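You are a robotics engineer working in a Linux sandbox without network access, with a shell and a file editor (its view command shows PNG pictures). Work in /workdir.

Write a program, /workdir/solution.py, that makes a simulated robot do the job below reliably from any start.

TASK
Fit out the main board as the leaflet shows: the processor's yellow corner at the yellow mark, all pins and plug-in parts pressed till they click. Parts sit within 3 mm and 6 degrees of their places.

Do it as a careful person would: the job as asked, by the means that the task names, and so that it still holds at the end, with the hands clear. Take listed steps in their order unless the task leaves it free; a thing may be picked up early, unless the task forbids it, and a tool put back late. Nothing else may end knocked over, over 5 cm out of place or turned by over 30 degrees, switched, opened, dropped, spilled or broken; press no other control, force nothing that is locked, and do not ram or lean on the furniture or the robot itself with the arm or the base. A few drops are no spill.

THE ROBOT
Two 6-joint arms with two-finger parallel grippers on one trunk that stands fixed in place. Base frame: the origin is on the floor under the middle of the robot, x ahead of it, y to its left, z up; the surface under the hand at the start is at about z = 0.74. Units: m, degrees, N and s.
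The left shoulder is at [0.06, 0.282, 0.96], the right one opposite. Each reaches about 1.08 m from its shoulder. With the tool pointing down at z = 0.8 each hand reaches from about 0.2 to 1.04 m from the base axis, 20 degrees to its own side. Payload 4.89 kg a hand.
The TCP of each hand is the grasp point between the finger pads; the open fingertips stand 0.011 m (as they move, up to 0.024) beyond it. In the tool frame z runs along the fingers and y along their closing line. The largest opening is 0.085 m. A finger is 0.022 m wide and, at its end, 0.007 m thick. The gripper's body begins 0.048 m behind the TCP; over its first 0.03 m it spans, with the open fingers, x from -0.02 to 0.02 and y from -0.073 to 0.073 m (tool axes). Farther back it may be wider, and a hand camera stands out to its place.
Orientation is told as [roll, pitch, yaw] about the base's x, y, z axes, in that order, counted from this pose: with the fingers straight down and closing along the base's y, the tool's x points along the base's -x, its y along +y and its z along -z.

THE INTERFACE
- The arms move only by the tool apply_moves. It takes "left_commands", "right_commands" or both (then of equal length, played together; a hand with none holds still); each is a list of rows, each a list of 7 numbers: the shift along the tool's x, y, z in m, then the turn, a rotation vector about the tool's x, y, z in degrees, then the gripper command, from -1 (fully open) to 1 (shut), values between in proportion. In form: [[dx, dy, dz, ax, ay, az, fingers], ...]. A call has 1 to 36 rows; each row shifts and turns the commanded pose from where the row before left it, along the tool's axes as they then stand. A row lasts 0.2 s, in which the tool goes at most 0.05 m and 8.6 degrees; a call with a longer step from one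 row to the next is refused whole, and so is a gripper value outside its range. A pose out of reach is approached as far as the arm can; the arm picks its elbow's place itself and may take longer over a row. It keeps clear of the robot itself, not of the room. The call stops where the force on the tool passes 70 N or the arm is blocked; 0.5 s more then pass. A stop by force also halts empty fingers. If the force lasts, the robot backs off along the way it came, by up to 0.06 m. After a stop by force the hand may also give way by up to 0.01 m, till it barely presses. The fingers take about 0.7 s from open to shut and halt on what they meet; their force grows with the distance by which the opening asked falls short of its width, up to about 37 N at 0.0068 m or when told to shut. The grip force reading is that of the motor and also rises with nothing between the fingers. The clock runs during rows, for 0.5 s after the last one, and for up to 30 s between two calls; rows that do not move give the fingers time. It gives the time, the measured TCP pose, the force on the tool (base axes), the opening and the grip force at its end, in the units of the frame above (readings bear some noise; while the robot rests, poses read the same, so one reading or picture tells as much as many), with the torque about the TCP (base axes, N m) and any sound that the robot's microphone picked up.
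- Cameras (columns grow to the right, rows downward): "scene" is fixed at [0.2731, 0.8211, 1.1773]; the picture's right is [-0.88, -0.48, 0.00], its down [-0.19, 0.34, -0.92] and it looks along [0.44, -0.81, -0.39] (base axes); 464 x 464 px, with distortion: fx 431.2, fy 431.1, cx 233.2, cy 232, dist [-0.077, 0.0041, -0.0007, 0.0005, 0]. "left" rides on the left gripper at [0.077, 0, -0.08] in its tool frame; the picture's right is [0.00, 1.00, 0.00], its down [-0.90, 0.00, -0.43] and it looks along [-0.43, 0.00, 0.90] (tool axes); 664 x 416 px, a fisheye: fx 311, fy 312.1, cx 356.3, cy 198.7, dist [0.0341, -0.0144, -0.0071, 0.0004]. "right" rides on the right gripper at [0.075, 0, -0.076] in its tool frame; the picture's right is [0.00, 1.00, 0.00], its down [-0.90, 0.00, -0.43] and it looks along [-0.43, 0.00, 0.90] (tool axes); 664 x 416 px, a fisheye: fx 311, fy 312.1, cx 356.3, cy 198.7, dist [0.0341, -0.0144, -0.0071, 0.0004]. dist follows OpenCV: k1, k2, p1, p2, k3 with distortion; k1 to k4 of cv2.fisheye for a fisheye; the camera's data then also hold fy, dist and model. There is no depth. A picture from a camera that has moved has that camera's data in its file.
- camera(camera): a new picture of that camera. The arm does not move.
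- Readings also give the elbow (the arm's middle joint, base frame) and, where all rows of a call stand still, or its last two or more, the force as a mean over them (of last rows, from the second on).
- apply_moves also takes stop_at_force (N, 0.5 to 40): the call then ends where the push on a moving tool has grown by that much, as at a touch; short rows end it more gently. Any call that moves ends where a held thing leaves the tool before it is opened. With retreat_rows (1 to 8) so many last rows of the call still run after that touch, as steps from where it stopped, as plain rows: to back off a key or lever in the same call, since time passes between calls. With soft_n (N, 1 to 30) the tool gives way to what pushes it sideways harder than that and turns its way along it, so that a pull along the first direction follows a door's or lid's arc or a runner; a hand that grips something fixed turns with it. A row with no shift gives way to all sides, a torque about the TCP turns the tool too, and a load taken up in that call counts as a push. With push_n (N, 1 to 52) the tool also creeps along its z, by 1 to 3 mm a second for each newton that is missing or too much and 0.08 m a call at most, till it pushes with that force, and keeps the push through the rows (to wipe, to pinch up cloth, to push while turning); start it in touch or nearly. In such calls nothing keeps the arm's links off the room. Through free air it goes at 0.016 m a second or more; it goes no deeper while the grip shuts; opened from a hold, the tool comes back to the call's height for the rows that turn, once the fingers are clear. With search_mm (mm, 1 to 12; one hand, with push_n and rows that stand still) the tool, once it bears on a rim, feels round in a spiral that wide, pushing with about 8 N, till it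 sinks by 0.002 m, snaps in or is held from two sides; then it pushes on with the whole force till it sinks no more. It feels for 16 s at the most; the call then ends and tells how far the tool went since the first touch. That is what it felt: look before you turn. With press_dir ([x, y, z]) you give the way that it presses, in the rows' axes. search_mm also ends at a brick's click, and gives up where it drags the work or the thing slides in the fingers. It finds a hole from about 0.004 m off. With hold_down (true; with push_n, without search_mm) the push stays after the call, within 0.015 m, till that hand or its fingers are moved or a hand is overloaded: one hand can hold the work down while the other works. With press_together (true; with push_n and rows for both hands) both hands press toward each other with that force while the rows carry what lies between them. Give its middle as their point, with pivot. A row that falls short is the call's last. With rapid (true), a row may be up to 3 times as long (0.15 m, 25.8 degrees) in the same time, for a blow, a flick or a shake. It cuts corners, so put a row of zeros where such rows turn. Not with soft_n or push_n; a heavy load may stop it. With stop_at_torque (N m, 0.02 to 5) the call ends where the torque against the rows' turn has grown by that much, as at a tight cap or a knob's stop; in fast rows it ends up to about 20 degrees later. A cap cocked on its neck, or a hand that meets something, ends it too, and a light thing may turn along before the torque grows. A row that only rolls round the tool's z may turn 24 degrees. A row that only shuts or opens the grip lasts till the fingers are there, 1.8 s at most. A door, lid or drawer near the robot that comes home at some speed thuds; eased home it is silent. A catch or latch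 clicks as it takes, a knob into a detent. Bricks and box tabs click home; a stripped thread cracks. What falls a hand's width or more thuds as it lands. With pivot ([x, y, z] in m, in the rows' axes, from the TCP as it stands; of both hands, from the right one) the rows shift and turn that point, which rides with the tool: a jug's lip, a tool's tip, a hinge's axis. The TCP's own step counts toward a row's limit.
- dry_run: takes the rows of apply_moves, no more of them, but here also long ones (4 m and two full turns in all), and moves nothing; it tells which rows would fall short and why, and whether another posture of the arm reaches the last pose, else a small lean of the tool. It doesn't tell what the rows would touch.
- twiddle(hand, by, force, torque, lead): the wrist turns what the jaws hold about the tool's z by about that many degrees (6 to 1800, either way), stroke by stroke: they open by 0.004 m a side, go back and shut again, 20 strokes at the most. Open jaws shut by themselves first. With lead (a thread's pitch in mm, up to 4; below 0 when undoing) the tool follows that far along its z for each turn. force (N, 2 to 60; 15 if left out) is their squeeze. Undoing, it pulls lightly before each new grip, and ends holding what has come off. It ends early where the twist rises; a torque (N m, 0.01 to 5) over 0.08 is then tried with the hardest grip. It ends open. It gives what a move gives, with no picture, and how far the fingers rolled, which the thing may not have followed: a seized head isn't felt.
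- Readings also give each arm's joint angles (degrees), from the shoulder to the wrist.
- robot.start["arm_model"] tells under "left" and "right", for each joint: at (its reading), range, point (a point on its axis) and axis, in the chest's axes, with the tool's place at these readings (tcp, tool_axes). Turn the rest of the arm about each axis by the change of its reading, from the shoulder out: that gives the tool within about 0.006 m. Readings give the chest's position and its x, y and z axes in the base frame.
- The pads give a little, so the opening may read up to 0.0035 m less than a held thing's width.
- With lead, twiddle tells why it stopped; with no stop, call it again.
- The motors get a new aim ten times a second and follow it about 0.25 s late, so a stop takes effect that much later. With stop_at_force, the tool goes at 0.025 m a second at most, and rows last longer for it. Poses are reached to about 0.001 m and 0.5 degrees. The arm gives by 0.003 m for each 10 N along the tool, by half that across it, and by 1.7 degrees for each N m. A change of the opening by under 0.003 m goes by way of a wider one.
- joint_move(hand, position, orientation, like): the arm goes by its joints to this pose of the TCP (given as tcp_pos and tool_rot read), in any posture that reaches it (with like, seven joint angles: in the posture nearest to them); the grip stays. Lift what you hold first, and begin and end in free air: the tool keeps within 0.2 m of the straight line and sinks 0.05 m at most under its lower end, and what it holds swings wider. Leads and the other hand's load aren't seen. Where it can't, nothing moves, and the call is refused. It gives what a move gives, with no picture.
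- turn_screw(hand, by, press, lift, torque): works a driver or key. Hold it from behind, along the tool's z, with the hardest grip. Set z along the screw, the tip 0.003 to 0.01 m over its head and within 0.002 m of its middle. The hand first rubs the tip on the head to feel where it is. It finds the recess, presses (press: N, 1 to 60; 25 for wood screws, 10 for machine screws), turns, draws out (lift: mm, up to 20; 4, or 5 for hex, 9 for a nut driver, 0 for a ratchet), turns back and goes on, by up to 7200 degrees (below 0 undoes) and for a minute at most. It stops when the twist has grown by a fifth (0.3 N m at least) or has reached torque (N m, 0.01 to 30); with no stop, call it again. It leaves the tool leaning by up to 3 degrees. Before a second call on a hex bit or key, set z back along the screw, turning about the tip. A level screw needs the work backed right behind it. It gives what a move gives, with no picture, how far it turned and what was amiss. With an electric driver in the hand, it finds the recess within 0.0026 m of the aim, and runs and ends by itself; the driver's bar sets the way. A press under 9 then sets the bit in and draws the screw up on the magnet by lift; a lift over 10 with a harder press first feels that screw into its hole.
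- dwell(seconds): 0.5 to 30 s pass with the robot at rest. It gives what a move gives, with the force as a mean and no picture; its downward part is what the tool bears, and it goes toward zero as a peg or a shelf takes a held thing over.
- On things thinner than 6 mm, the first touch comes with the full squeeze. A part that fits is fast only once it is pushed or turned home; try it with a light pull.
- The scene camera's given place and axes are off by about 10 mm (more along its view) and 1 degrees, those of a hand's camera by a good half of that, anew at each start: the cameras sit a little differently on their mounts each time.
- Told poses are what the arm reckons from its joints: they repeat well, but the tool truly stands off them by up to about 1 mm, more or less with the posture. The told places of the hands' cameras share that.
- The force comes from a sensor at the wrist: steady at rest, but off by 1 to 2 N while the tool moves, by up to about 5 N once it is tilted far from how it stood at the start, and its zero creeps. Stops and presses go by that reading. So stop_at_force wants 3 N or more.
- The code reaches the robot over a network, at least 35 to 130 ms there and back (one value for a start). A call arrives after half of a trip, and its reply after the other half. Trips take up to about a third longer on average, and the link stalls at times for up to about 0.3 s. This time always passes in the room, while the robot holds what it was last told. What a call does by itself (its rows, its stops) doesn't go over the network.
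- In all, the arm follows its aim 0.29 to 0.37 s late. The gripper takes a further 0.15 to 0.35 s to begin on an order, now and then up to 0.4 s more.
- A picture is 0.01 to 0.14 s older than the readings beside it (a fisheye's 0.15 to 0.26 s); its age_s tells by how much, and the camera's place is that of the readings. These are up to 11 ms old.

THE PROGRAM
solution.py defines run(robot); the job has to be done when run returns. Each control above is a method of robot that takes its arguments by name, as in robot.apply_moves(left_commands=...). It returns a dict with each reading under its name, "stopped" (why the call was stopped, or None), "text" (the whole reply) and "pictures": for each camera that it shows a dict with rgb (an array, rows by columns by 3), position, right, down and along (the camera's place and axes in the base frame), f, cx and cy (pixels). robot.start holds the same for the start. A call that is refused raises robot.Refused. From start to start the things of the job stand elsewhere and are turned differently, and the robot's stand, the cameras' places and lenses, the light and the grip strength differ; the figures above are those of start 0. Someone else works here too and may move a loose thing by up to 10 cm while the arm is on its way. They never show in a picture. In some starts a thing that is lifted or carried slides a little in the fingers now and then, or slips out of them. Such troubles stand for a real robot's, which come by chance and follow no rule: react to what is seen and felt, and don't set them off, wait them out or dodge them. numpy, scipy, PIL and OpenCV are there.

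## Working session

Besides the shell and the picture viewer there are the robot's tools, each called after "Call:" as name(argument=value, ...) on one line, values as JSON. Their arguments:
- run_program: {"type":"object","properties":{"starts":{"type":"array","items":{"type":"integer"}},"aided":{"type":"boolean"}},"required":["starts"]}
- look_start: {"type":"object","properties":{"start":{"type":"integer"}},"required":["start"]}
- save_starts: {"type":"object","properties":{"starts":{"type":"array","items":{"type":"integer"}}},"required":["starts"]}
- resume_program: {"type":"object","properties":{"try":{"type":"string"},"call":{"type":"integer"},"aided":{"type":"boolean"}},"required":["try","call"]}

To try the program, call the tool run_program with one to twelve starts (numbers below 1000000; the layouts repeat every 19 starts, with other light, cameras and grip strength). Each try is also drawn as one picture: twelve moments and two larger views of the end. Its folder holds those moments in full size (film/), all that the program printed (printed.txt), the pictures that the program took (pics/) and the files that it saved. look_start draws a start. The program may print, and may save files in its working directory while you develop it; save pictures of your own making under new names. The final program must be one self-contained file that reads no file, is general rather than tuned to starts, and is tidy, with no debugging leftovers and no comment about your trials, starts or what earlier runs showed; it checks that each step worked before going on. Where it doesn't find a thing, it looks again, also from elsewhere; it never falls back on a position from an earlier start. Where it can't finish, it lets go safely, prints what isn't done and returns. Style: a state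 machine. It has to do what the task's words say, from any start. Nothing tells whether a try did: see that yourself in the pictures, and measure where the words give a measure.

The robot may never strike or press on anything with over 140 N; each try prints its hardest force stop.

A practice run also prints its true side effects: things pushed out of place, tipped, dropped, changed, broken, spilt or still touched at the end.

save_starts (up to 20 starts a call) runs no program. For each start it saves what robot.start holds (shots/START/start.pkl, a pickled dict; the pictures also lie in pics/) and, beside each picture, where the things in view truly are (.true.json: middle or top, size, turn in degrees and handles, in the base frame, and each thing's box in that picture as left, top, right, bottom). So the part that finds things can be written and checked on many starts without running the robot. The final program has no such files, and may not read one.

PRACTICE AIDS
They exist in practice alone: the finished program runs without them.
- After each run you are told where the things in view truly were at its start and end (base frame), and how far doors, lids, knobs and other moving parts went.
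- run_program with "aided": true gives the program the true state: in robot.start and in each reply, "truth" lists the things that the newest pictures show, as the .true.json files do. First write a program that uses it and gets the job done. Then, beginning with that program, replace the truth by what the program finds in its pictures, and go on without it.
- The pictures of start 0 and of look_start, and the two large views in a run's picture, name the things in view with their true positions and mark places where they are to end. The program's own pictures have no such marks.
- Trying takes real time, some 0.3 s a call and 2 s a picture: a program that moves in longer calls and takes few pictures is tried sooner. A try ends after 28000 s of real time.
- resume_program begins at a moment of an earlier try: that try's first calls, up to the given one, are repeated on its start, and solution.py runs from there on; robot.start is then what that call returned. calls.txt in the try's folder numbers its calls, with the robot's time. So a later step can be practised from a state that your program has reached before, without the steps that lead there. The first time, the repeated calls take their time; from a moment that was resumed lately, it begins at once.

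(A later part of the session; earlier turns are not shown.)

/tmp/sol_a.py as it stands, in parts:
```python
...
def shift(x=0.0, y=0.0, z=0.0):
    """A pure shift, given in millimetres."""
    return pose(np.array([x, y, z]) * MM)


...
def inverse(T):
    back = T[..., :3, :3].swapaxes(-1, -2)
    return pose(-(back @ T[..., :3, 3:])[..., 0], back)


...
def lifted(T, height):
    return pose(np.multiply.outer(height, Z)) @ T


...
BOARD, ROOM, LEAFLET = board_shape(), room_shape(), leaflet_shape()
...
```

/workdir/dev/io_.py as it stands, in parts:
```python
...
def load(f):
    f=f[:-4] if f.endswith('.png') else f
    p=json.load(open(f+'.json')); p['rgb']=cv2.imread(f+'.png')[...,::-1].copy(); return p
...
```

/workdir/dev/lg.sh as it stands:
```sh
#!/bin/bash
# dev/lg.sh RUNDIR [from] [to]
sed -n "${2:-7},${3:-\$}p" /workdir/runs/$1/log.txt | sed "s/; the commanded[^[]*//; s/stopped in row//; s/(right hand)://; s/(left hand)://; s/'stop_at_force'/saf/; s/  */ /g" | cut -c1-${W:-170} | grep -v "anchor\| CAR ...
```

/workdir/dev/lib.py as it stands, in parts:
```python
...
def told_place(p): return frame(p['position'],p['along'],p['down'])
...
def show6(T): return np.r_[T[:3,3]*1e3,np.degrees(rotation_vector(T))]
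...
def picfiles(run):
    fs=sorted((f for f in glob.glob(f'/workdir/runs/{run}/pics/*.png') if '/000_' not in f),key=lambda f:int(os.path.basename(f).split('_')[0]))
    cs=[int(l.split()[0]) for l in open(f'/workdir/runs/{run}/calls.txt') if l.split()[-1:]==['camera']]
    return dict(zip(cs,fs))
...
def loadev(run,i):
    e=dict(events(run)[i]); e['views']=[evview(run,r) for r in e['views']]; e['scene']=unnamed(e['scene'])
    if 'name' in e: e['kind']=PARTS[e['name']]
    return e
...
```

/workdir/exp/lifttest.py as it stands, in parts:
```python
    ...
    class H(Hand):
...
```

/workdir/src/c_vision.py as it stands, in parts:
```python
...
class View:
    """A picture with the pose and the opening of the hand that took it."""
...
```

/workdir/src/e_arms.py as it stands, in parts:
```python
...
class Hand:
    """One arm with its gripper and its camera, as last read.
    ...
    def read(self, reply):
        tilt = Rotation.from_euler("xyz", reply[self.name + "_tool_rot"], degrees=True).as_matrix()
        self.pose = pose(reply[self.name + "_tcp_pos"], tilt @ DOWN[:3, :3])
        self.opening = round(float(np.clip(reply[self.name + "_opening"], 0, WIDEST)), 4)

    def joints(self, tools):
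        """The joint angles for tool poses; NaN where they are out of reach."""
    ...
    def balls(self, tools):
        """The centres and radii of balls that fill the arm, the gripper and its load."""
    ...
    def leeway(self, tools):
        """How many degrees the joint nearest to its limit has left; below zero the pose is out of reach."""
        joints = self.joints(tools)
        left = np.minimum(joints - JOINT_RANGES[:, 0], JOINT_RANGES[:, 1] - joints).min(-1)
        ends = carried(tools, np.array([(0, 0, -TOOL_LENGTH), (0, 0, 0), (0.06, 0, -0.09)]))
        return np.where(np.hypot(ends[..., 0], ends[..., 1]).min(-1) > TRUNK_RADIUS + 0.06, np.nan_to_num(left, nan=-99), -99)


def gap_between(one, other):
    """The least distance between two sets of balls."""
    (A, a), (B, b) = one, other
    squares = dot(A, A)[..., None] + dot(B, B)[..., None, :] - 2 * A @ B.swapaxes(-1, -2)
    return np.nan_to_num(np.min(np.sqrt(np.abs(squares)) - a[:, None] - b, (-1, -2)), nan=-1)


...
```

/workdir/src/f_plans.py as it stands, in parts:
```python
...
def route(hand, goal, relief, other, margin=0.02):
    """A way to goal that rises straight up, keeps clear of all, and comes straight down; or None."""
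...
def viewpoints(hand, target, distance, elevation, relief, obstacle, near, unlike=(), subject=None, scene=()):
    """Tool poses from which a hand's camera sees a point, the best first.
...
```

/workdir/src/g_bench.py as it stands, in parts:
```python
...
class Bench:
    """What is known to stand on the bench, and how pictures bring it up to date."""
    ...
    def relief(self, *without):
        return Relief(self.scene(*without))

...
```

View /workdir/v/pp.png

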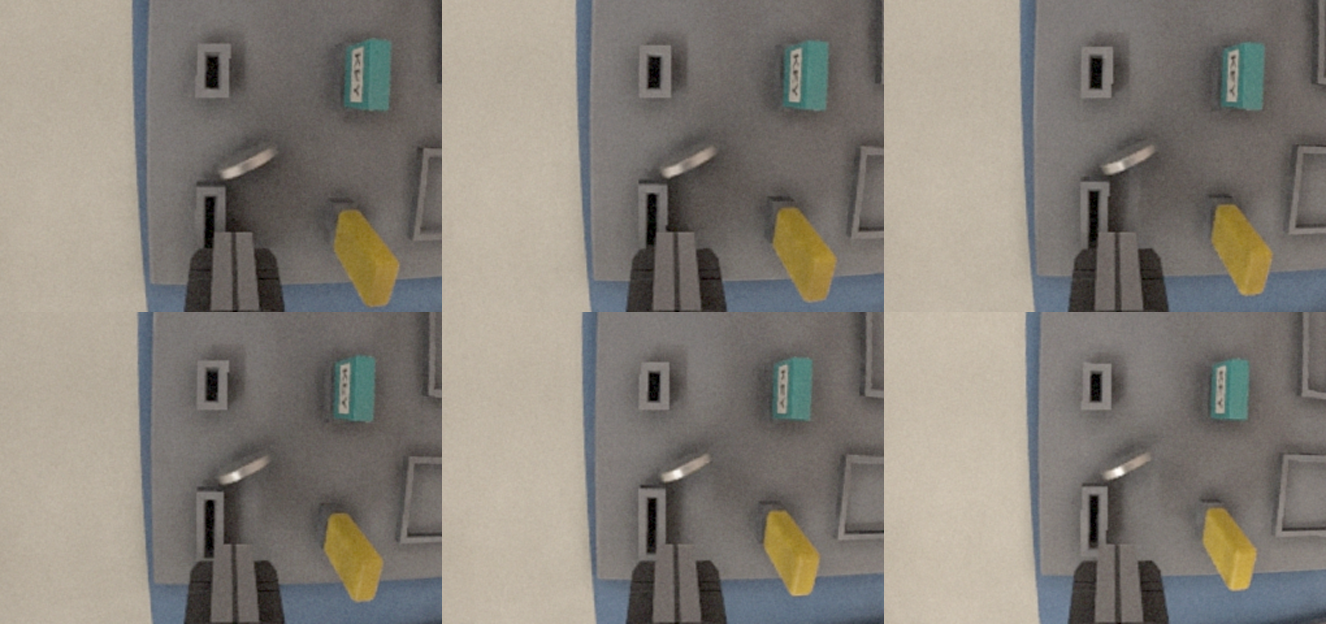

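View /workdir/v/ev.png

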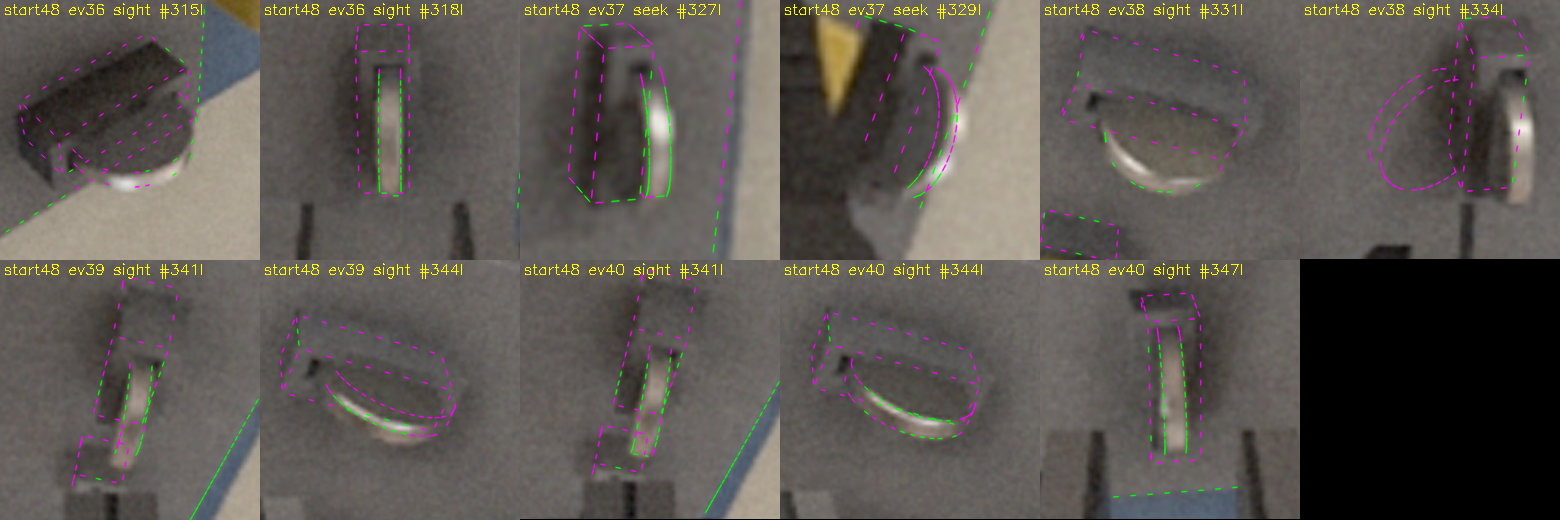

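```bash
cd /workdir; sh dev/lg.sh runs/018_start51 636 800 2>/dev/null | cut -c1-200 | head -70
```

```text
(no output)
```

```bash
cd /workdir; sh dev/lg.sh runs/018_start56 564 690 | cut -c1-170 | head -45; echo; sh dev/lg.sh runs/018_start57 698 790 | cut -c1-170 | head -30; echo;  grep -B6 -A3 SHORT runs/018_start50/log.txt | cut -c1-330
```

```text
  578.6 #265    anchor (0.0 -0.0 0.0)(0.0 0.0 0.0) ['(-0.0 0.0 0.9)(0.1 -0.0 -0.0)', '(-1.1 0.0 0.1)(0.1 0.2 0.1)'] elev [61, 32] dist [169, 192]
  578.6 #265    fitted push pin beside 0.2 height 1.0 tilt 1.1 (-0.2 -0.1 1.0)(0.9 0.7 0.0) ev25 score 0.40/80 truth(1.0 -0.7 0.7) tilt 1/1
  578.6 #265 == CHOOSE  [('narrow heat sink', (100, 22, 1.7))] cpu 135 mem 383
  578.6 #265   LOOK  
  578.6 #265    plan left 6.4 [w14 tip(0,3,10) v7.2 t15 g6.5 s0.0 c4.8]
  584.5 #267   APPROACH  
  587.5 #269      SHORT (113.7 626.9 -160.6)(-28.1 -38.9 83.5) joints (46.7 42.2 102.5 181.3 115.4 -50.0) least leeway 22 clock: 587.5 left_tcp_pos: [0.8887, 0.1111, 0.7971] left_tool_rot: [-41.9, -8.7, 105.7] left_contact_force: [-2.4, -1.4, -2.3] left_moment: [0.28, -0.48, 0.01] left_opening: 0.0264 left_grip_force: 0.
  587.5 #269   RECOVER the right hand fell short: it came too near the robot or the end of its reach 
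  587.5 #269 == CHOOSE  [('narrow heat sink', (100, 22, 1.7))] cpu 137 mem 383
  587.5 #269   LOOK  sed: can't read /workdir/runs/runs/018_start56/log.txt: No such file or directory
sed: can't read /workdir/runs/runs/018_start57/log.txt: No such file or directory
```

```bash
cd /workdir; cat > dev/lt.sh <<'E'
# lt.sh RUN t0 t1
awk -v a=$2 -v b=$3 '$1+0>=a && $1+0<=b' /workdir/runs/$1/log.txt
E
sh dev/lt.sh 018_start51 636 800 | cut -c1-190 | head -75
```

```text
  648.5 #291   APPROACH  
  650.5 #292      l 3 {} moved (0.0 -0.1 0.1)  F (0.2 -0.9 0.9) op 26.8/26.6  
  654.0 #294    sight True  (0.2 0.2 0.7)(-1.2 -0.6 -0.5) ev32 score 0.63/119
  654.0 #294    plan left 7.5 [w14 tip(8,4,9) v7.1 t0 g6.5 s0.0 c4.7]
  654.0 #294   PICK  
  659.5 #296      l 8 {'stop_at_force': 5} moved (0.1 1.9 -32.3)  F (-0.3 -0.5 1.0) op 26.8/26.6  
  661.4 #297      l 3 {} moved (0.0 0.0 0.1)  F (-0.1 -0.6 0.6) op 0.0/0.0  
  663.1 #298      l 3 {} moved (0.0 0.0 0.0)  F (-0.4 -0.4 1.1) op 26.8/26.6  
  663.1 #298   RECOVER the fingers did not close on the buzzer as planned 
  665.2 #299 == CHOOSE  [('buzzer', (-27, 58, 1.0))] cpu 142 mem 431
  665.2 #299   LOOK  
  665.2 #299    plan left 7.7 [w14 tip(-8,-4,9) v7.1 t0 g6.5 s0.0 c4.7]
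  670.4 #301   APPROACH  
  674.6 #303    sight False  (0.0 0.0 0.0)(0.0 0.0 0.0) ev33 score 0.01/119
  674.6 #303   SEARCH  
  680.9 #307    seek (386.8 143.3 755.0) (377.1 197.0 747.7) ev34 score 0.61/71
  680.9 #307   LOOK  
  680.9 #307    plan left 20.2 [w10 tip(0,-6,-5) v6.0 t7 g6.5 s0.0 c9.3] HO [w14 tip(-8,-4,13) v4.7 t0 g6.5 s0.0 c4.3]
  686.9 #309   APPROACH  
  689.0 #310      l 3 {} moved (-0.1 0.0 0.1)  F (-0.8 -1.2 0.0) op 23.2/23.0  
  693.1 #312    sight True  (-0.5 0.8 -0.2)(-9.3 7.2 -1.0) ev35 score 0.46/114
  693.1 #312    plan left 20.5 [w10 tip(0,-4,-5) v4.2 t5 g6.5 s0.0 c9.6] HO [w14 tip(8,4,13) v4.7 t0 g6.5 s0.0 c4.3]
  693.1 #312   PICK  
  699.0 #314      l 8 {'stop_at_force': 5} moved (-1.6 -1.7 -30.8)  F (0.2 -0.4 1.4) op 23.2/23.0  
  701.1 #315      l 3 {} moved (0.0 0.0 0.0)  F (0.4 -0.3 1.3) op 10.3/0.0  
  703.0 #316   CARRY  
  703.0 #316   HAND_OVER  w14 tip(8,4,13) v4.7 t0 g6.5 s0.0 c4.3
  705.0 #317      r 3 {} moved (-0.1 0.0 0.0)  F (0.1 0.2 -0.2) op 24.0/23.6  
  712.8 #322    load True (0.4 -0.6 0.2)(0.4 0.2 0.1) ev36 score 0.52/102
  716.6 #324      r 6 {'stop_at_force': 4} moved (-3.0 14.0 -13.1)  F (-0.2 -1.7 -2.5) op 24.0/23.6  
  718.5 #325      r 3 {} moved (-0.2 0.2 -0.5)  F (-0.6 -1.0 -1.6) op 13.9/0.0  
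  720.1 #326      l 3 {} moved (0.0 0.0 0.0)  F (-0.1 -1.2 -0.2) op 19.6/20.0  
  723.7 #327   CARRY  
  723.7 #327   ALIGN  w14 tip(-9,-5,14) v4.7 t0 g6.5 s0.0 c4.3
  739.1 #333    anchor (-0.8 -0.5 0.0)(0.0 0.0 -0.4) ['(0.0 -0.0 -0.4)(-0.0 -0.1 -0.0)', '(-0.4 2.4 0.2)(0.1 -0.0 0.1)'] elev [61, 18] dist [141, 198]
  739.1 #333    load True (-0.2 -0.2 0.3)(-0.1 -0.0 -0.0) ev37 score 0.36/56
  739.1 #333   SEAT  
  744.0 #335      r 9 {'stop_at_force': 4} moved (0.1 0.1 -3.5) at (0.6 -0.2 7.5)(-0.2 -0.1 0.0) F (0.2 0.4 0.9) op 13.9/0.0 stopped in row 6 (right hand): TOUCH; the commanded pose now lies
  746.1 #336      r 7 {'push_n': 13, 'soft_n': 2} moved (0.5 0.2 -0.8) at (1.4 -0.1 6.8)(-0.3 -0.5 -0.1) F (-0.8 0.4 11.6) op 13.7/0.0  
  763.0 #337      r 3 {'push_n': 13, 'search_mm': 3} moved (0.4 -2.7 0.2) at (1.6 -2.9 7.0)(-0.3 -0.5 -1.1) F (1.5 2.2 7.6) op 13.7/0.0  
  763.0 #337   RECOVER the buzzer did not go in 
  764.5 #338   CARRY  
  764.5 #338   ALIGN  w14 tip(-9,-5,13) v4.7 t0 g6.5 s0.0 c4.3
  766.6 #341    anchor (0.1 0.0 0.0)(0.0 0.0 0.1) ['(-0.0 0.0 -0.5)(-0.0 -0.2 -0.0)', '(-0.1 2.7 0.2)(0.2 -0.1 0.1)'] elev [61, 18] dist [142, 198]
  766.6 #341    load True (0.3 -0.1 0.3)(-0.1 -0.1 0.0) ev38 score 0.35/54
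  766.6 #341   SEAT  
  771.9 #343      r 10 {'stop_at_force': 4} moved (0.0 0.3 -3.6) at (0.3 0.4 7.4)(0.2 -0.2 -0.1) F (-0.2 1.1 0.3) op 13.7/0.0 stopped in row 7 (right hand): TOUCH; the commanded pose now lie
  774.0 #344      r 7 {'push_n': 13, 'soft_n': 2} moved (1.1 0.5 -0.6) at (1.5 0.6 6.9)(-0.2 -0.2 0.2) F (-0.8 0.3 13.2) op 13.7/0.0  
  790.9 #345      r 3 {'push_n': 13, 'search_mm': 3} moved (-1.7 -1.3 -1.4) at (-0.0 -0.6 5.5)(-0.3 -0.1 1.8) F (-1.6 0.3 7.2) op 13.7/0.0  
  790.9 #345   RECOVER the buzzer did not go in 
  792.4 #346   CARRY  
  792.4 #346   ALIGN  w14 tip(-9,-5,13) v4.7 t0 g6.5 s0.0 c4.3
```

```bash
cd /workdir; sh dev/lt.sh 018_start56 565 690 | cut -c1-150 | head -42; echo; sh dev/lt.sh 018_start57 699 790 | cut -c1-150 | head -24; sed -n 1,150p src/f_plans.py
```

```text
  571.9 #243   APPROACH  
  574.2 #244      l 3 {} moved (0.0 0.0 0.0)  F (-0.2 0.8 1.4) op 27.7/27.1  
  577.5 #246    sight True  (-0.2 -0.3 1.4)(0.2 -0.0 0.1) ev25 score 0.49/776 truth(0.5 0.6 -0.1) tilt 1/0
  577.5 #246    plan left 3.8 [w14 tip(0,0,10) v7.1 t1 g6.5 s0.0 c2.2]
  577.5 #246   PICK  
  584.0 #248      l 8 {'stop_at_force': 5} moved (-0.3 -0.5 -33.1)  F (-0.2 -0.2 0.0) op 27.7/27.1  
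  585.8 #249      l 3 {} moved (0.1 0.1 0.1)  F (0.4 -0.2 0.1) op 13.9/0.0  
  587.8 #250   CARRY  
  587.8 #250   ALIGN  w14 tip(0,0,9) v7.1 t0 g6.5 s0.0 c1.6
  594.1 #253   RECOVER the right camera has no free view 
  594.1 #253   CARRY  
  594.1 #253   ALIGN  w14 tip(0,0,9) v7.1 t0 g6.5 s0.0 c1.6
  603.9 #256   RECOVER the right camera has no free view 
  603.9 #256   CARRY  
  603.9 #256   ALIGN  w14 tip(0,0,9) v7.1 t0 g6.5 s0.0 c1.6
  613.5 #259   RECOVER the right camera has no free view 
  613.5 #259   CARRY  
  613.5 #259   ALIGN  w14 tip(0,0,9) v7.1 t0 g6.5 s0.0 c1.6
  623.4 #262   RECOVER the right camera has no free view 
  623.4 #262   SET_DOWN  
  637.6 #264      l 11 {'stop_at_force': 3.5} moved (-1.6 0.8 -25.7) at (-260.7 294.5 -21.4)(-0.5 0.1 -6.4) F (0.6 -0.5 0.7) op 13.9/0.0 stopped in ro
  639.4 #265      l 3 {} moved (0.0 0.0 0.0)  F (0.4 -0.5 -0.1) op 26.7/26.9  
  641.6 #266   LOOK  
  641.6 #266    plan left 4.1 [w14 tip(0,-0,10) v7.1 t1 g6.5 s0.0 c2.4]
  650.7 #269   APPROACH  
  654.7 #271    sight True  (-1.2 1.0 -0.0)(5.1 -0.9 -0.2) ev26 score 0.54/738 truth(0.2 -1.0 -0.2) tilt 4/0
  654.7 #271    plan left 4.1 [w14 tip(0,-0,10) v7.1 t4 g6.5 s0.0 c2.5]
  654.7 #271   PICK  
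  661.3 #273      l 8 {'stop_at_force': 5} moved (0.5 2.0 -32.2)  F (0.0 0.1 -0.4) op 26.7/26.9  
  663.3 #274      l 3 {} moved (0.0 0.0 0.2)  F (0.4 -0.3 -0.2) op 13.9/0.0  
  665.3 #275   CARRY  
  665.3 #275   ALIGN  w14 tip(-0,0,10) v7.1 t0 g6.5 s0.0 c1.6
  676.0 #280    anchor (1.1 0.1 0.0)(0.0 0.0 0.1) ['(0.0 0.0 0.7)(-0.1 -0.2 -0.0)', '(0.4 -0.8 -0.5)(0.1 -0.2 -0.1)'] elev [56, 29] dist [150, 195]
  676.0 #280    load True (0.6 0.1 0.5)(0.9 -0.4 0.1) ev27 score 0.59/483 truth(-0.9 -0.4 0.5) tilt 1/0
  676.0 #280   SEAT  
  682.3 #282      l 7 {'stop_at_force': 4} moved (0.1 -0.2 -7.4) at (-0.0 -0.0 -0.3)(-0.0 -0.1 0.1) F (0.1 -1.3 -1.0) op 13.9/0.0 stopped in row 7 (le
  682.3 #282   RELEASE  
  684.1 #283      l 3 {} moved (-0.1 0.0 0.8)  F (0.4 -0.7 0.4) op 26.7/26.9  
  686.3 #284   VERIFY  
  686.3 #286    anchor (-0.3 -0.2 0.0)(0.0 0.0 -0.0) ['(0.0 0.0 0.6)(-0.1 -0.2 -0.0)', '(0.3 -1.0 -0.4)(0.1 -0.1 -0.1)'] elev [61, 30] dist [170, 198]
  686.3 #286    fitted narrow heat sink beside 0.2 height -0.5 tilt 0.3 (0.2 0.1 -0.6)(0.1 -0.3 -0.1) ev28 score 0.63/661 truth(-0.7 0.3 0.3) tilt 0/0
  686.3 #286 == CHOOSE  [('square heat sink', (-57, -17, 1.7))] cpu 147 mem 390

  703.2 #324   APPROACH  
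  705.1 #325      l 3 {} moved (0.0 0.0 0.1)  F (-1.6 -0.8 0.1) op 26.8/26.6  
  709.1 #327    sight True  (-0.4 -0.1 1.0)(-0.5 -1.8 -28.5) ev38 score 0.49/99
  709.1 #327    plan left 7.8 [w14 tip(8,4,9) v7.1 t2 g6.5 s0.0 c5.0]
  709.1 #327   APPROACH  
  712.2 #329    sight True  (-0.2 0.1 0.0)(0.4 0.9 4.8) ev39 score 0.49/137
  712.2 #329    plan left 7.6 [w14 tip(8,4,9) v7.1 t1 g6.5 s0.0 c4.7]
  712.2 #329   PICK  
  717.7 #331      l 8 {'stop_at_force': 5} moved (0.6 1.0 -32.7)  F (-0.8 -1.1 1.2) op 26.8/26.6  
  719.4 #332      l 3 {} moved (0.0 0.0 0.0)  F (-0.9 -1.1 1.4) op 14.0/0.0  
  721.3 #333   CARRY  
  721.3 #333   ALIGN  w14 tip(-7,-4,9) v7.1 t0 g6.5 s0.0 c2.8
  729.3 #336   RECOVER the right camera has no free view 
  729.3 #336   CARRY  
  729.3 #336   ALIGN  w14 tip(-7,-4,9) v7.1 t0 g6.5 s0.0 c2.8
  738.7 #339   RECOVER the right camera has no free view 
  738.7 #339   CARRY  
  738.7 #339   ALIGN  w14 tip(-7,-4,9) v7.1 t0 g6.5 s0.0 c2.8
  748.4 #342   RECOVER the right camera has no free view 
  748.4 #342   CARRY  
  748.4 #342   ALIGN  w14 tip(-7,-4,9) v7.1 t0 g6.5 s0.0 c2.8
  757.7 #345   RECOVER the right camera has no free view 
  757.7 #345   SET_DOWN  
  771.1 #347      l 11 {'stop_at_force': 3.5} moved (0.3 -0.7 -24.9) at (-188.2 211.2 -20.5)(-0.1 -0.9 -6.1) F (-0.4 -1.3 2.0) op 13.7/0.0 stopped in 


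# ---------------------------------------------------------------- ways through the air

def arm_room(hand, tools, relief):
    """How far the arm stays above the things on the bench."""
    centres, radii = hand.arm(tools)
    centres = np.nan_to_num(centres)
    return np.min(centres[..., 2] - 0.8 * radii - relief.height(centres, 30), -1)


def strain(leeway):
    """The cost of a pose near the end of an arm's reach."""
    return np.where(leeway > 3, 3 * np.clip(1 - leeway / 20, 0, 1), np.inf)


def swept(hand, poses):
    """The way through some poses on which each joint turns evenly, in steps of one row."""
    way, joints = [poses[0]], hand.joints(np.array(poses))
    for first, last in zip(joints, joints[1:]):
        fine = hand.posture(np.linspace(first, last, 121))[0]
        rows = np.maximum(distance_between(fine[1:], fine[:-1]) / ROW_SHIFT, angle_between(fine[1:], fine[:-1]) / ROW_TURN)
        rows = np.r_[0, np.cumsum(rows)]
        shares = np.interp(np.linspace(0, rows[-1], int(rows[-1] * 1.05) + 2), rows, np.linspace(0, 1, 121))
        way += list(hand.posture(first + shares[1:, None] * (last - first))[0])
    return way


def route(hand, goal, relief, other, margin=0.02):
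    """A way to goal that rises straight up, keeps clear of all, and comes straight down; or None."""
    points, obstacle = hand.outline(), other.balls(other.pose)
    ends = np.array([hand.pose, goal])
    least_gap = min(margin, gap_between(hand.balls(ends), obstacle).min() - 3 * MM)
    lowest = carried(ends, points)[..., 2].min(1) - TABLE_Z
    needed = np.maximum(0.012 - relief.headroom(ends, points, 8), 0)
    near_by = pose((0.42, 0.15 * hand.side, 1.0)) @ DOWN
    levels = [0, 0.04] * int(np.linalg.norm((ends[0] - ends[1])[:2, 3]) < 0.03) + [0.06, 0.08, 0.11, 0.15, 0.2, 0.28]
    for detour, level in itertools.product(([], [near_by], [hand.home]), levels):
        tops = []
        for end, height in zip(ends, np.maximum(needed, level - lowest)):
            rising = lifted(end, np.linspace(0, height, 12))
            tops.append(rising[np.cumprod(hand.leeway(rising[1:]) > 0).sum()])
        if np.isnan(hand.joints(np.array(tops))).any():
            return None
        over = np.array(swept(hand, [tops[0], *detour, tops[1]]))
        way = np.array(divided([ends[0], tops[0]], 0.03)[1:] + list(over[1:]) + divided([tops[1], ends[1]], 0.025)[1:])
        between = np.concatenate([over, [blend(A, B, 0.5) for A, B in zip(over, over[1:])]])
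        if relief.headroom(between, points, 7).min() > 0.006 and arm_room(hand, over, relief).min() > 0.005 \
                and hand.leeway(over).min() > -20 and gap_between(hand.balls(way), obstacle).min() > least_gap:
            moving = (distance_between(way[1:], way[:-1]) > 1e-5) | (angle_between(way[1:], way[:-1]) > 0.01)
            return list(way[np.r_[distance_between(way[0], hand.pose) > 1e-5, moving]]) or [goal]
    return None


def viewpoints(hand, target, distance, elevation, relief, obstacle, near, unlike=(), subject=None, scene=()):
    """Tool poses from which a hand's camera sees a point, the best first.

    They are near to the tool pose near, and look from other sides than the eyes in unlike do.
    subject holds points and normals that should not be hidden by the scene.
    """
    count = 6000
    azimuth = RANDOM.uniform(0, 2 * np.pi, count)
    rise = np.clip(elevation + RANDOM.normal(size=count) * 14, 18, 90)
    reach, offset = RANDOM.uniform(0.95, 1.35, count), RANDOM.normal(size=(count, 2)).clip(-2, 2)
    outward = np.column_stack([np.cos(azimuth), np.sin(azimuth), np.tan(np.radians(rise - 1e-3))])
    outward = unit(outward)
    rays = hand.lens.rays(hand.lens.centre + (0, -45) + offset * (60, 28))
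    tools = frame(target + outward * (distance * reach)[:, None], -outward, RANDOM.normal(size=(count, 3))) \
        @ inverse(hand.lens.mount @ frame(np.zeros(3), rays, Y))
    turning = np.nan_to_num(np.abs(hand.joints(tools) - hand.joints(near)))
    cost = strain(hand.leeway(tools)) + ((rise - elevation) / 16) ** 2 + 4 * reach + 0.25 * dot(offset, offset) \
        + turning.max(1) / 70 + turning.sum(1) / 300
    for eye in unlike:
        towards = unit(eye - target)
        cost += 5 * dot(outward, towards) ** 4 + 6 * np.hypot(*towards[:2]) * np.cos(azimuth - np.radians(heading(towards))) ** 4
    points, free = hand.outline(), []
    for some in np.array_split(np.argsort(cost), 30):
        some = some[np.isfinite(cost[some])]
        if len(free) < 40 and len(some):
            some = some[(relief.headroom(tools[some], points, 8) > 0.02) & (arm_room(hand, tools[some], relief) > 0.02)]
            above = hand.joints(lifted(tools[some], np.clip(TABLE_Z + 0.14 - tools[some, 2, 3], 0, 1)))
            way_home = hand.posture(np.linspace(above, hand.joints(hand.home), 6)[:3])[0]
            free += list(some[gap_between(hand.balls(np.array([tools[some], *way_home])), obstacle).min(0) > 0.022])
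    order = np.array(free[:40], int)
    for index in order if subject else []:
        cost[index] += 8 * hidden_share((tools[index] @ hand.lens.mount)[:3, 3], *subject, scene)
    return tools[order[np.argsort(cost[order])]]


def hidden_share(eye, points, normals, scene):
    facing = np.maximum(dot(unit(eye - points), normals), 0) + 1e-6
    hidden = trace(scene, eye, unit(points - eye))[0] < np.linalg.norm(points - eye, axis=1) - MM
    return np.average(hidden, weights=facing)


# ---------------------------------------------------------------- ways to hold a part

# depth counts from the part's top to the fingertips, and cover from the middle of the contact to them.
GRIP = np.dtype([("tool", float, (4, 4))] + [(name, float) for name in "width depth cover risk lever gap shortfall cost".split()])
TIP_DEPTHS = np.array([3, 4.5, 6.2, 8, 10.3, 12.5, 16, 19.5, 23, 27, 32]) * MM
HALF_STRIP = 12.6 * MM
# From tight to roomy: the gap between an open finger and the part, the margin round it in cells, and the cost.
ROOMS = [(1.6 * MM, 0, 8.0), (2.5 * MM, 1, 4.0), (4 * MM, 2, 1.5), (6.5 * MM, 3, 0.0)]
STEEPEST = 58
HAND_OVER_COST = 6.0


def pinches(shape, axes, faces):
    """The grips with the fingers along these axes; faces holds (x, z, least y, greatest y) across the shape."""
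    x, y, z = apply(inverse(axes), shape.cloud).T
    step = max(3 * MM, shape.radius / 11)
    fine = np.arange(x.min() - 9 * MM, x.max() + 9 * MM, 0.5 * MM)
    growth = np.diff([np.ptp(y[np.abs(x - offset) < HALF_STRIP]) for offset in fine])
    beside_steps = np.r_[fine[:-1][growth > 3.5 * MM], fine[1:][growth < -3.5 * MM]]
    for offset in np.r_[np.arange(np.ceil((x.min() - 6 * MM) / step), (x.max() + 6 * MM) / step) * step, beside_steps]:
        strip = np.abs(x - offset) < HALF_STRIP
        top = z[np.abs(x - offset) < 21 * MM].min()
        tips = z[strip].min() + TIP_DEPTHS
        tips = tips[(tips < top + 34 * MM) & (tips < z[strip].max() + 4 * MM)]
        between = z[strip] < tips[:, None] + 1.2 * MM
        lows, highs = np.where(between, y[strip], 1).min(1), np.where(between, y[strip], -1).max(1)
        under = faces[np.abs(faces[:, 0] - offset) < 9.8 * MM]
        for tip, low, high in zip(tips, lows, highs):
            touch = under[(under[:, 1] < tip - 1.2 * MM) & (under[:, 2] < low + 0.35 * MM) & (under[:, 3] > high - 0.35 * MM), :2]
            if len(touch) > 3 and 2 * EMPTY < high - low < WIDEST - 6 * MM:
                centre, spread = touch.mean(0), np.sqrt(touch.var(0).sum())
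                if spread > 0.8 * MM and tip - centre[1] < 18 * MM:
                    risk = (8 * MM + 0.25 * np.linalg.norm(centre)) / spread + 3 * (high - low < MM) \
                        + abs(centre[0] - offset) / 0.008 + max(0, tip - centre[1] - 9 * MM) / 0.004
                    middle = apply(axes, (centre[0], (low + high) / 2, centre[1]))
                    tool = axes @ pose((offset, (low + high) / 2, tip - finger_reach(high - low)))
                    yield tool, high - low, tip - top, tip - centre[1], risk, np.hypot(*middle[:2]), 0, 0, 0


def rolled(grips, side):
    """The grips with the hand leaning over, so that one finger reaches deeper than the other."""
    tips = pose(np.outer(side * grips["width"] / 2, Y) + np.outer(finger_reach(grips["width"]), Z))
    grips = grips.copy()
    grips["tool"] = grips["tool"] @ tips @ turn(X, -10 * side) @ inverse(tips)
    grips["risk"] += 3
    return grips


@functools.lru_cache(maxsize=2)
def grips_of(kind):
    """All the ways in which the fingers can hold a part; tool is the tool's pose in the part's frame."""
    shape, rows, far = kind.shape, [], 100.0
    span = np.arange(-shape.radius, shape.radius, max(0.7 * MM, shape.radius / 45))
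    grid = np.stack(np.meshgrid(span, [0.0], span), -1).reshape(-1, 3)
    for closing in kind.closings:
```

```bash
cd /workdir; sed -n 60,140p dev/lib.py | cut -c1-260; cat dev/mock.py | head -40 | cut -c1-220; sed -n 249,256p runs/018_start56/calls.txt; ls runs/018_start56/pics | sed -n 1,400p | awk -F_ '$1>270 && $1<330' | grep png | head -30 | tr '\n' ' '
```

```text
                cols+=[(np.abs(D[:,j])<tol)*(g@out[j]) for j in range(len(out))]
            on&=~done; done|=on
            if on.any(): data.setdefault(k,[]).append((np.array(cols).T[on]*MM,e.steps[on],e.trust[on],e.weight[on]))
    res={}
    for k in sorted(data):
        if only is not None and k not in only: continue
        s=shape.solids[k]; J,S,Tr,W=[np.concatenate(c) for c in zip(*data[k])]; x=np.zeros(J.shape[1])
        for sp in list(np.geomspace(reach/2,0.5,8))+[0.5]*3:
            miss=S-(J@x)[:,None]; m=Tr*np.exp(-.5*(miss/sp)**2); r=(miss*m**2).sum(1)/((m**2).sum(1)+1e-12); w=W*m.max(1)/(m.max(1)+.3)/sp**2*0.1
            A=J.T@(J*w[:,None])+np.eye(len(x))/prior**2; x+=np.linalg.solve(A,J.T@(w*r)-x/prior**2)
        sd=np.sqrt(np.diag(np.linalg.inv(A))); f=lambda a,d:('%.2f'%a if d<0.12 else '%.1f?'%a if d<0.5 else '(%.1f)'%a)
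        o=s.place[:3,3]*1e3; ax=s.place[:3,:3]; nm=lambda n:'xyz'[np.abs(n).argmax()]
        def val(n,off): # n: world dir, off: along n
            sg=np.sign(n[np.abs(n).argmax()]); return sg*(off+n@o)
        txt=nm(ax[:,2])+'[%s %s]'%tuple(f(val(ax[:,2],s.span[i]*1e3+x[i]),sd[i]) for i in (0,1))
        if s.radius:
            c=s.outline.mean(0)*1e3; txt+=' c %s %s d %s'%(f(val(ax[:,0],c[0]+x[2]),sd[2]),f(val(ax[:,1],c[1]+x[3]),sd[3]),f(2e3*s.radius+x[4],sd[4]))
        else:
            st,run,out=s.sides(); vs=[]
            for j in range(len(out)):
                n=ax@out[j]; vs.append((nm(n) if np.abs(n).max()>.999 else '/',val(n,out[j,:2]@st[j]*1e3+x[2+j]) if np.abs(n).max()>.999 else x[2+j],sd[2+j]))
            for a in 'xyz/':
                u=sorted((b,c) for n,b,c in vs if n==a)
                if u: txt+=' %s[%s]'%(a,' '.join(f(*t) for t in u))+('c%.2f w%.2f'%((u[0][0]+u[1][0])/2,u[1][0]-u[0][0]) if len(u)==2 and a!='/' else '')
        if not quiet: print(k,s.colour,txt,'m%.2f'%np.average(m.max(1),weights=W))
        res[k]=x
    return res
sys.path.insert(0,'/workdir/dev')
def srun(s): return ('007' if s<10 else '008')+f'_start{s}'
def struth(s):
    L=pickle.load(open(f'/workdir/runs/{srun(s)}/log.pkl','rb')); T={}
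    for l in L:
        for t in l['truth']: T[(t['name'],tuple(t['centre']))]=t
    return [T[k] for k in sorted(T)]
def boardpose(tr):
    t=[t for t in tr if t['name']=='main board'][0]; return pose((*t['centre'][:2],BOARD_Z),turn(Z,t['yaw'])[:3,:3])
def mounterr(l): return show6(inverse(l.told)@l.mount)
MATXY=[(x/100,y/100) for x,y in zip([76,66,71,66,61,71,66,61,71,66,76,66,86,61,66,61,66,76,66],[4,4,14,14,9,9,4,9,4,4,4,4,4,4,4,4,4,14,4])]
def survey(s):
    V,lens=logviews(srun(s),s); M=pickle.load(open('/workdir/dev/mounts.pkl','rb'))
    for h in lens: lens[h].mount=M[s,h][0]
    return V,lens,M[s,'right'][1]
def orthov(V,c,w,h,res,z=0.748,pw=30,step=0.05):
    u,v=np.meshgrid((np.arange(int(w/res))+.5)*res-w/2,h/2-(np.arange(int(h/res))+.5)*res)
    P=np.dstack([c[0]+v,c[1]-u,0*u+z]); acc=np.zeros(P.shape); W=np.zeros(P.shape[:2])
    for vw in V:
        px=vw.pixels(P); m=vw.lens.shows(px)&~((px[...,1]>245)&(np.abs(px[...,0]-vw.lens.centre[0])>75))&(px[...,1]<370)
        d=unit(vw.eye-P)[...,2]; wt=m*d**pw; acc+=cv2.remap(vw.rgb,px.astype(np.float32),None,cv2.INTER_CUBIC)*wt[...,None]; W+=wt
    im=(255*(acc/(W[...,None]+1e-40)/255.)**0.75).astype(np.uint8)
    if step:
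        ov=im.copy(); H,Wd=im.shape[:2]
        for k in range(-40,60):
            x=int(round(Wd/2-(k*step-c[1])/res-.5)); y=int(round(H/2-(k*step-c[0])/res-.5))
            if 0<=x<Wd: cv2.line(ov,(x,0),(x,H),(255,255,0),1); cv2.putText(im,'%d'%round(k*step*1e3),(x+2,12),0,0.4,(255,0,0),1)
            if 0<=y<H: cv2.line(ov,(0,y),(Wd,y),(255,255,0),1); cv2.putText(im,'%d'%round(k*step*1e3),(2,y-2),0,0.4,(255,0,0),1)
        im=cv2.addWeighted(im,0.85,ov,0.15,0)
    return im
def shown(s,run='009'):
    V,lens=logviews(f'{run}_start{s}',s); M=pickle.load(open('/workdir/dev/mounts.pkl','rb'))
    for h in lens: lens[h].mount=M[s,h][0]
    for v in V:
        v.tag=v.st['tag']; v.others=[(hand_shape(round(v.st['other'][1],4)),v.st['other'][0])]
    return V
def rectv(v,T,xr,yr,res,step=10,gam=0.7,text=''):
    """plane z=0 of T; x right, y up; ranges mm"""
    xs=np.arange(xr[0],xr[1],res)+res/2; ys=np.arange(yr[1],yr[0],-res)-res/2
    u,w=np.meshgrid(xs,ys); P=apply(T,np.dstack([u,w,0*u])*MM)
    vs=v if isinstance(v,list) else [v]
    im=np.mean([cv2.remap(q.rgb,q.pixels(P).astype(np.float32),None,cv2.INTER_CUBIC) for q in vs],0)
    im=(255*(im/255.)**gam).astype(np.uint8); ov=im.copy(); H,W=im.shape[:2]
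    if step:
      for k in range(-60,60):
        x=int(round((k*step-xr[0])/res-.5)); y=int(round((yr[1]-k*step)/res-.5))
        if 0<=x<W: cv2.line(ov,(x,0),(x,H),(255,255,0),1); cv2.putText(im,'%d'%(k*step),(x+2,12),0,0.4,(0,255,255),1)
        if 0<=y<H: cv2.line(ov,(0,y),(W,y),(255,255,0),1); cv2.putText(im,'%d'%(k*step),(2,y-2),0,0.4,(0,255,255),1)
    im=cv2.addWeighted(im,0.85,ov,0.15,0); cv2.putText(im,text,(3,H-5),0,0.5,(255,255,0),1)
    return im
def handfix(v):
    """the other hand's true pose in this view, by its fingers"""
    sh,H=v.others[0]; o=v.others; v.others=[]
    f=Fit(sh,H,[v],(2,2,2,.5,.5,.5),reaches=(5,3,2),centre=H[:3,3]); v.others=[(sh,f.pose)]; return f
# kinematic stand-in for logic tests: python3 dev/mock.py LAYOUT [step indices to keep]
exec(open('/workdir/dev/lib.py').read())
for _f in sorted(glob.glob('/workdir/src/z_*.py')): exec(compile(open(_f).read(),_f,'exec'))
exec(compile(open('/workdir/exp/log.py').read(),'/workdir/exp/log.py','exec'))
class Mock:
    class Refused(Exception): pass
    def __init__(s,n):
        s.start=pickle.load(open(f'/workdir/shots/{n}/start.pkl','rb')); r=pickle.load(open(f'/workdir/dev/layout{n}.pkl','rb')); s.B=r['board']
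        s.fixed=[(ROOM,r['room']),(LEAFLET,r['leaflet']),(BOARD,s.B),(TRAYS[0],r['trays'][0]),(TRAYS[1],r['trays'][1])]; r0=Relief(s.fixed)
        s.parts=[[PARTS[k],settled(SHAPES[k],T[None],r0)[0] if k in('sound card','network card') else T,None] for k,T,m in r['parts'] if m>0.25]
        s.tool={h:toolpose(s.start,h) for h in('left','right')}; s.op={h:0.085 for h in s.tool}; s.lens={h:mklens(n,h) for h in s.tool}; s.clock=0; s.rng=np.random.default_rng(n)
        for l in s.lens.values(): l.mount=twisted(l.told,np.r_[s.rng.normal(size=3)*0.003,s.rng.normal(size=3)*0.005],l.told[:3,3])
        s.hold={h:None for h in s.tool}; s.snapped=set(); s.H={h:Hand(h,s.start) for h in s.tool}
    def apply_moves(s,stop_at_force=None,push_n=None,**k):
        h='left' if 'left_commands' in k else 'right'; rows=np.array(k[h+'_commands']); o='right' if h=='left' else 'left'; text=''; stopped=None; worst=1
        assert 1<=len(rows)<=36 and np.linalg.norm(rows[:,:3],axis=1).max()<=0.05 and np.linalg.norm(rows[:,3:6],axis=1).max()<=8.6
        if push_n: rows=np.array([[*np.array(k['press_dir'])*0.0005,0,0,0,rows[0,6]]]*30)
        for row in rows:
            s.clock+=0.2*(0.25 if push_n else 1); old=s.tool[h]; s.tool[h]=old@pose(row[:3],Rotation.from_rotvec(row[3:6],degrees=True).as_matrix()); ask=(1-row[6])/2*0.085; hold=s.hold[h]
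            if hold and ask>s.op[h]: s.hold[h]=hold=None
            if not hold:
                if ask<s.op[h]-1e-4:
                    for p in s.parts:
                        q=apply(inverse(s.tool[h])@p[1],p[0].shape.cloud); q=q[(np.abs(q[:,0])<0.0112)&(np.abs(q[:,1])<s.op[h]/2)&(q[:,2]<finger_reach(np.ptp(q[:,1]).clip(0,s.op[h]))+0.0002)&(q[:,2]>-0.02)]
                        if len(q)>2 and np.ptp(q[:,1])>ask:
                            ask=np.ptp(q[:,1]); s.hold[h]=hold=(p,shift(y=-1e3*(q[:,1].min()+q[:,1].max())/2)@inverse(s.tool[h])@p[1]); break
                s.op[h]=ask
            if hold and not (s.hold[o] and s.hold[o][0] is hold[0]):
                p=hold[0]; p[1]=s.tool[h]@hold[1]; foot=apply(inverse(s.B),p[1][:3,3])*1e3
                for st in STEPS:
                    if st[0]==p[0].name and np.linalg.norm(foot[:2]-st[1][:2])<1.5 and foot[2]<st[1][2] and (stop_at_force or push_n):
                        s.tool[h]=lifted(s.tool[h],(st[1][2]-foot[2])*MM); p[1]=s.tool[h]@hold[1]; stopped='touch' if stop_at_force else None
                        if p[0].push and st not in s.snapped: s.snapped.add(st); text='heard: snap'
                if stopped or text: break
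            if not push_n:
                pts=apply(s.tool[h],np.vstack(hand_points(round(s.op[h]/MM)))[::2]); sc=s.fixed+[(p[0].shape,p[1]) for p in s.parts if not(hold and p is hold[0])]+[(hand_shape(round(s.op[o],3)),s.tool[o])]
                if hold and not stop_at_force and np.linalg.norm(row[:3])>0.0085: pts=np.vstack([pts,apply(hold[0][1],hold[0][0].shape.cloud[::3])])
                for sh,T in sc:
                    if np.linalg.norm(apply(T,sh.middle)-s.tool[h][:3,3])<sh.radius+0.2:
                        c=sh.clearance(apply(inverse(T),pts),0.003).min()
249 585.8 s apply_moves
250 587.8 s apply_moves
251 592.3 s apply_moves
252 594.1 s apply_moves
253 594.3 s camera
254 602.1 s apply_moves
255 603.9 s apply_moves
256 604.0 s camera
271_right.png 278_left.png 279_right.png 281_left.png 285_left.png 292_left.png 295_left.png 299_left.png 302_left.png 310_left.png 312_left.png 319_left.png 321_right.png 327_left.png 328_right.png 
```

```bash
cd /workdir; sed -n 140,200p dev/lib.py | cut -c1-240; cat > /tmp/t2.py <<'E'
exec(open('/workdir/dev/lib.py').read())
import copy
def case(run,evi,call,step):
    e=loadev(run,evi); k=e['kind']; b=Bench(e['scene'][0][1]); b.scene=lambda *w:list(e['scene']); B=next(T for s,T in e['scene'] if s is BOARD)
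    st=pickle.load(open('/workdir/shots/0/start.pkl','rb')); H=[Hand(n,st) for n in('left','right')]
    v=e['views'][-1]; H[0].lens=v.lens; H[1].pose=v.others[0][1]; H[1].opening=H[1].asked=0.02
    p=json.load(open(picfiles(run)[call][:-4]+'.json')); H[0].pose=told_place(p)@inverse(v.lens.told); H[0].opening=0.014; H[0].asked=0
    print('left',show6(H[0].pose),H[0].joints(H[0].pose)); print('right',show6(H[1].pose),H[1].joints(H[1].pose))
    tgt=lifted(B@shift(*step),0.009)[:3,3]; own=View(None,H[0].lens,H[0].pose,0); r=b.relief()
    for far in (1,1.3,1.7):
        tools=viewpoints(H[1],tgt,0.15*far,33,r,H[0].balls(H[0].pose),H[1].pose,[own.eye])
        print(far,len(tools),[ (route(H[1],t,r,H[0]) is not None, route(H[1],t,r,H[0],0.004) is not None) for t in tools[:6]])
    print('gap now',gap_between(H[0].balls(H[0].pose),H[1].balls(H[1].pose)),'home route',route(H[1],H[1].home,r,H[0],0.004) is not None)
    for z in np.arange(0,0.2,0.03): print(z,round(float(gap_between(H[0].balls(H[0].pose),H[1].balls(lifted(H[1].pose,z)))),3),H[1].leeway(lifted(H[1].pose,z)).round(0))
case('018_start56',25,253,(100,22,1.7))
case('018_start57',39,336,(-27,58,1))
E
python3 /tmp/t2.py 2>&1 | cut -c1-200
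```

```text
    f=Fit(sh,H,[v],(2,2,2,.5,.5,.5),reaches=(5,3,2),centre=H[:3,3]); v.others=[(sh,f.pose)]; return f
def tri(vs,pts,off,half,size):
    """pts: {index:(u,v) within crop}; gives point in the holder's tool frame, mm"""
    A=np.zeros((3,3)); b=np.zeros(3); R=[]
    for i,(u,w) in pts.items():
        v=vs[i]; H=v.others[0][1]; C=apply(H,(0,0,off)); c=v.pixels(C); r=half/np.linalg.norm(C-v.eye)*v.lens.focus[0]
        d=v.rays(c-r+np.array([u%size,w%size])*2*r/size)@H[:3,:3]; e=apply(inverse(H),v.eye); P=np.eye(3)-np.outer(d,d); A+=P; b+=P@e; R.append((P,e))
    p=np.linalg.solve(A,b); return p*1e3, max(np.linalg.norm(P@(p-e)) for P,e in R)*1e3
def showviews(s,name):
    vs=[v for v in shown(s) if v.tag==name+' show']
    for v in vs: handfix(v)
    return vs
SHAPES={n:k.shape for n,k in PARTS.items()}
def truescene(s,V,B):
    tr=struth(s); g=lambda n:[t for t in tr if t['name']==n]
    M=pose((MATXY[s][0]-.003,MATXY[s][1],TABLE_Z))
    a=g('security module')[0]; m=g('memory card')[0]; p=g('processor')[0]
    T1=pose((*a['centre'][:2],0.744))@turn(Z,a['yaw'])@shift(0,52); T2=pose((*p['centre'][:2],0.744))@turn(Z,m['yaw'])@shift(52.3,-67.5)
    sc=[(ROOM,M),(LEAFLET,M@shift(178)),(BOARD,B),(TRAYS[0],T1),(TRAYS[1],T2)]
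    for T,H in ((T1,HOLDERS[0][2:6]),(T2,HOLDERS[1][:3])):
        sc+=[(SHAPES[n],T@shift(*p)@turn(Z,y)) for n,p,y in H]
    return sc
def shape_of(n):
    if not isinstance(n,str): return hand_shape(round(float(n),4))
    return SHAPES.get(n) or dict(ROOM=ROOM,LEAFLET=LEAFLET,BOARD=BOARD,T0=TRAYS[0],T1=TRAYS[1])[n]
def unnamed(sc): return [(shape_of(n),T) for n,T in sc]
_L={}
def runlens(run,h):
    if (run,h) not in _L:
        p=json.load(open(f'/workdir/runs/{run}/pics/000_{h}.json')); p['rgb']=np.zeros((416,664,3)); _L[run,h]=Lens(p,np.eye(4))
        fs=[f for f in picfiles(run).values() if h in f][1:9]; _L[run,h].learn_tint([View(cv2.imread(f)[...,::-1],None,None,0) for f in fs])
    return _L[run,h]
@functools.lru_cache(None)
def picfiles(run):
    fs=sorted((f for f in glob.glob(f'/workdir/runs/{run}/pics/*.png') if '/000_' not in f),key=lambda f:int(os.path.basename(f).split('_')[0]))
    cs=[int(l.split()[0]) for l in open(f'/workdir/runs/{run}/calls.txt') if l.split()[-1:]==['camera']]
    return dict(zip(cs,fs))
def evview(run,r):
    l=runlens(run,r['hand']); l.mount=r['mount']
    v=View(cv2.imread(picfiles(run)[r['call']])[...,::-1].copy(),l,r['tool'],r['opening'],unnamed(r['others'])); v.hand=r['hand']; v.call=r['call']; return v
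def events(run): return pickle.load(open(f'/workdir/runs/{run}/events.pkl','rb'))
def loadev(run,i):
    e=dict(events(run)[i]); e['views']=[evview(run,r) for r in e['views']]; e['scene']=unnamed(e['scene'])
    if 'name' in e: e['kind']=PARTS[e['name']]
    return e
def evpics(run,i,half=None,size=400,extra=False,T=None):
    e=loadev(run,i); sh=e['kind'].shape; T=e['pose'] if T is None else T; c=apply(T,sh.middle)
    return [draw(v,[(sh,T)]+(e['scene'][1:5] if extra else []),c,half or sh.radius*1.2+0.005,size,around=e['scene'],text=f'{run[4:]} ev{i} {e["tag"]} #{v.call}{v.hand[0]}') for v in e['views']]
def evhands(e,start=0):
    """Hand objects in the state of an event's first view"""
    st=pickle.load(open(f'/workdir/shots/{start}/start.pkl','rb')); H={h:Hand(h,st) for h in('left','right')}; v=e['views'][0]
    a=H[v.hand]; b=H['left' if v.hand=='right' else 'right']; a.pose,a.opening,a.lens=v.tool,v.opening,v.lens; a.asked=a.opening
    b.pose=v.others[0][1]; b.opening=b.asked=round(2*(v.others[0][0].solids[0].span[0]+0.1*MM),4)
    for w in e['views']:
        if w.hand==b.name: b.lens=w.lens
    if e['tag']=='load': a.load=Thing(e['kind'].shape,e['pose'],e['kind']); a.load.put(e['pose'],a); a.asked=0
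    return a,b
left [ 103.19 -289.77 -220.43    0.27   -0.31   -0.64] [ 75.53    nan    nan    nan  89.63 -74.89]
right [602.    23.1  814.5   87.41  87.39  42.03] [ 42.01  53.45 102.32 204.17 133.81 111.53]
1 0 []
1.3 0 []
1.7 0 []
gap now -1.0 home route True
0.0 -1.0 32.0
0.03 -1.0 32.0
0.06 -1.0 32.0
0.09 -1.0 32.0
0.12 -1.0 32.0
0.15 -1.0 32.0
0.18 -1.0 32.0
left [ 422.55 -730.36 -235.8     0.07   -0.13   37.27] [  66.1      nan     nan     nan   89.87 -103.38]
right [593.4  118.9  820.4  -80.62 100.46 -16.12] [ 38.89  49.26 102.69 203.03 101.77 -44.25]
1 0 []
1.3 0 []
1.7 0 []
gap now -1.0 home route True
0.0 -1.0 36.0
0.03 -1.0 39.0
0.06 -1.0 43.0
0.09 -1.0 46.0
0.12 -1.0 49.0
0.15 -1.0 52.0
0.18 -1.0 55.0
```

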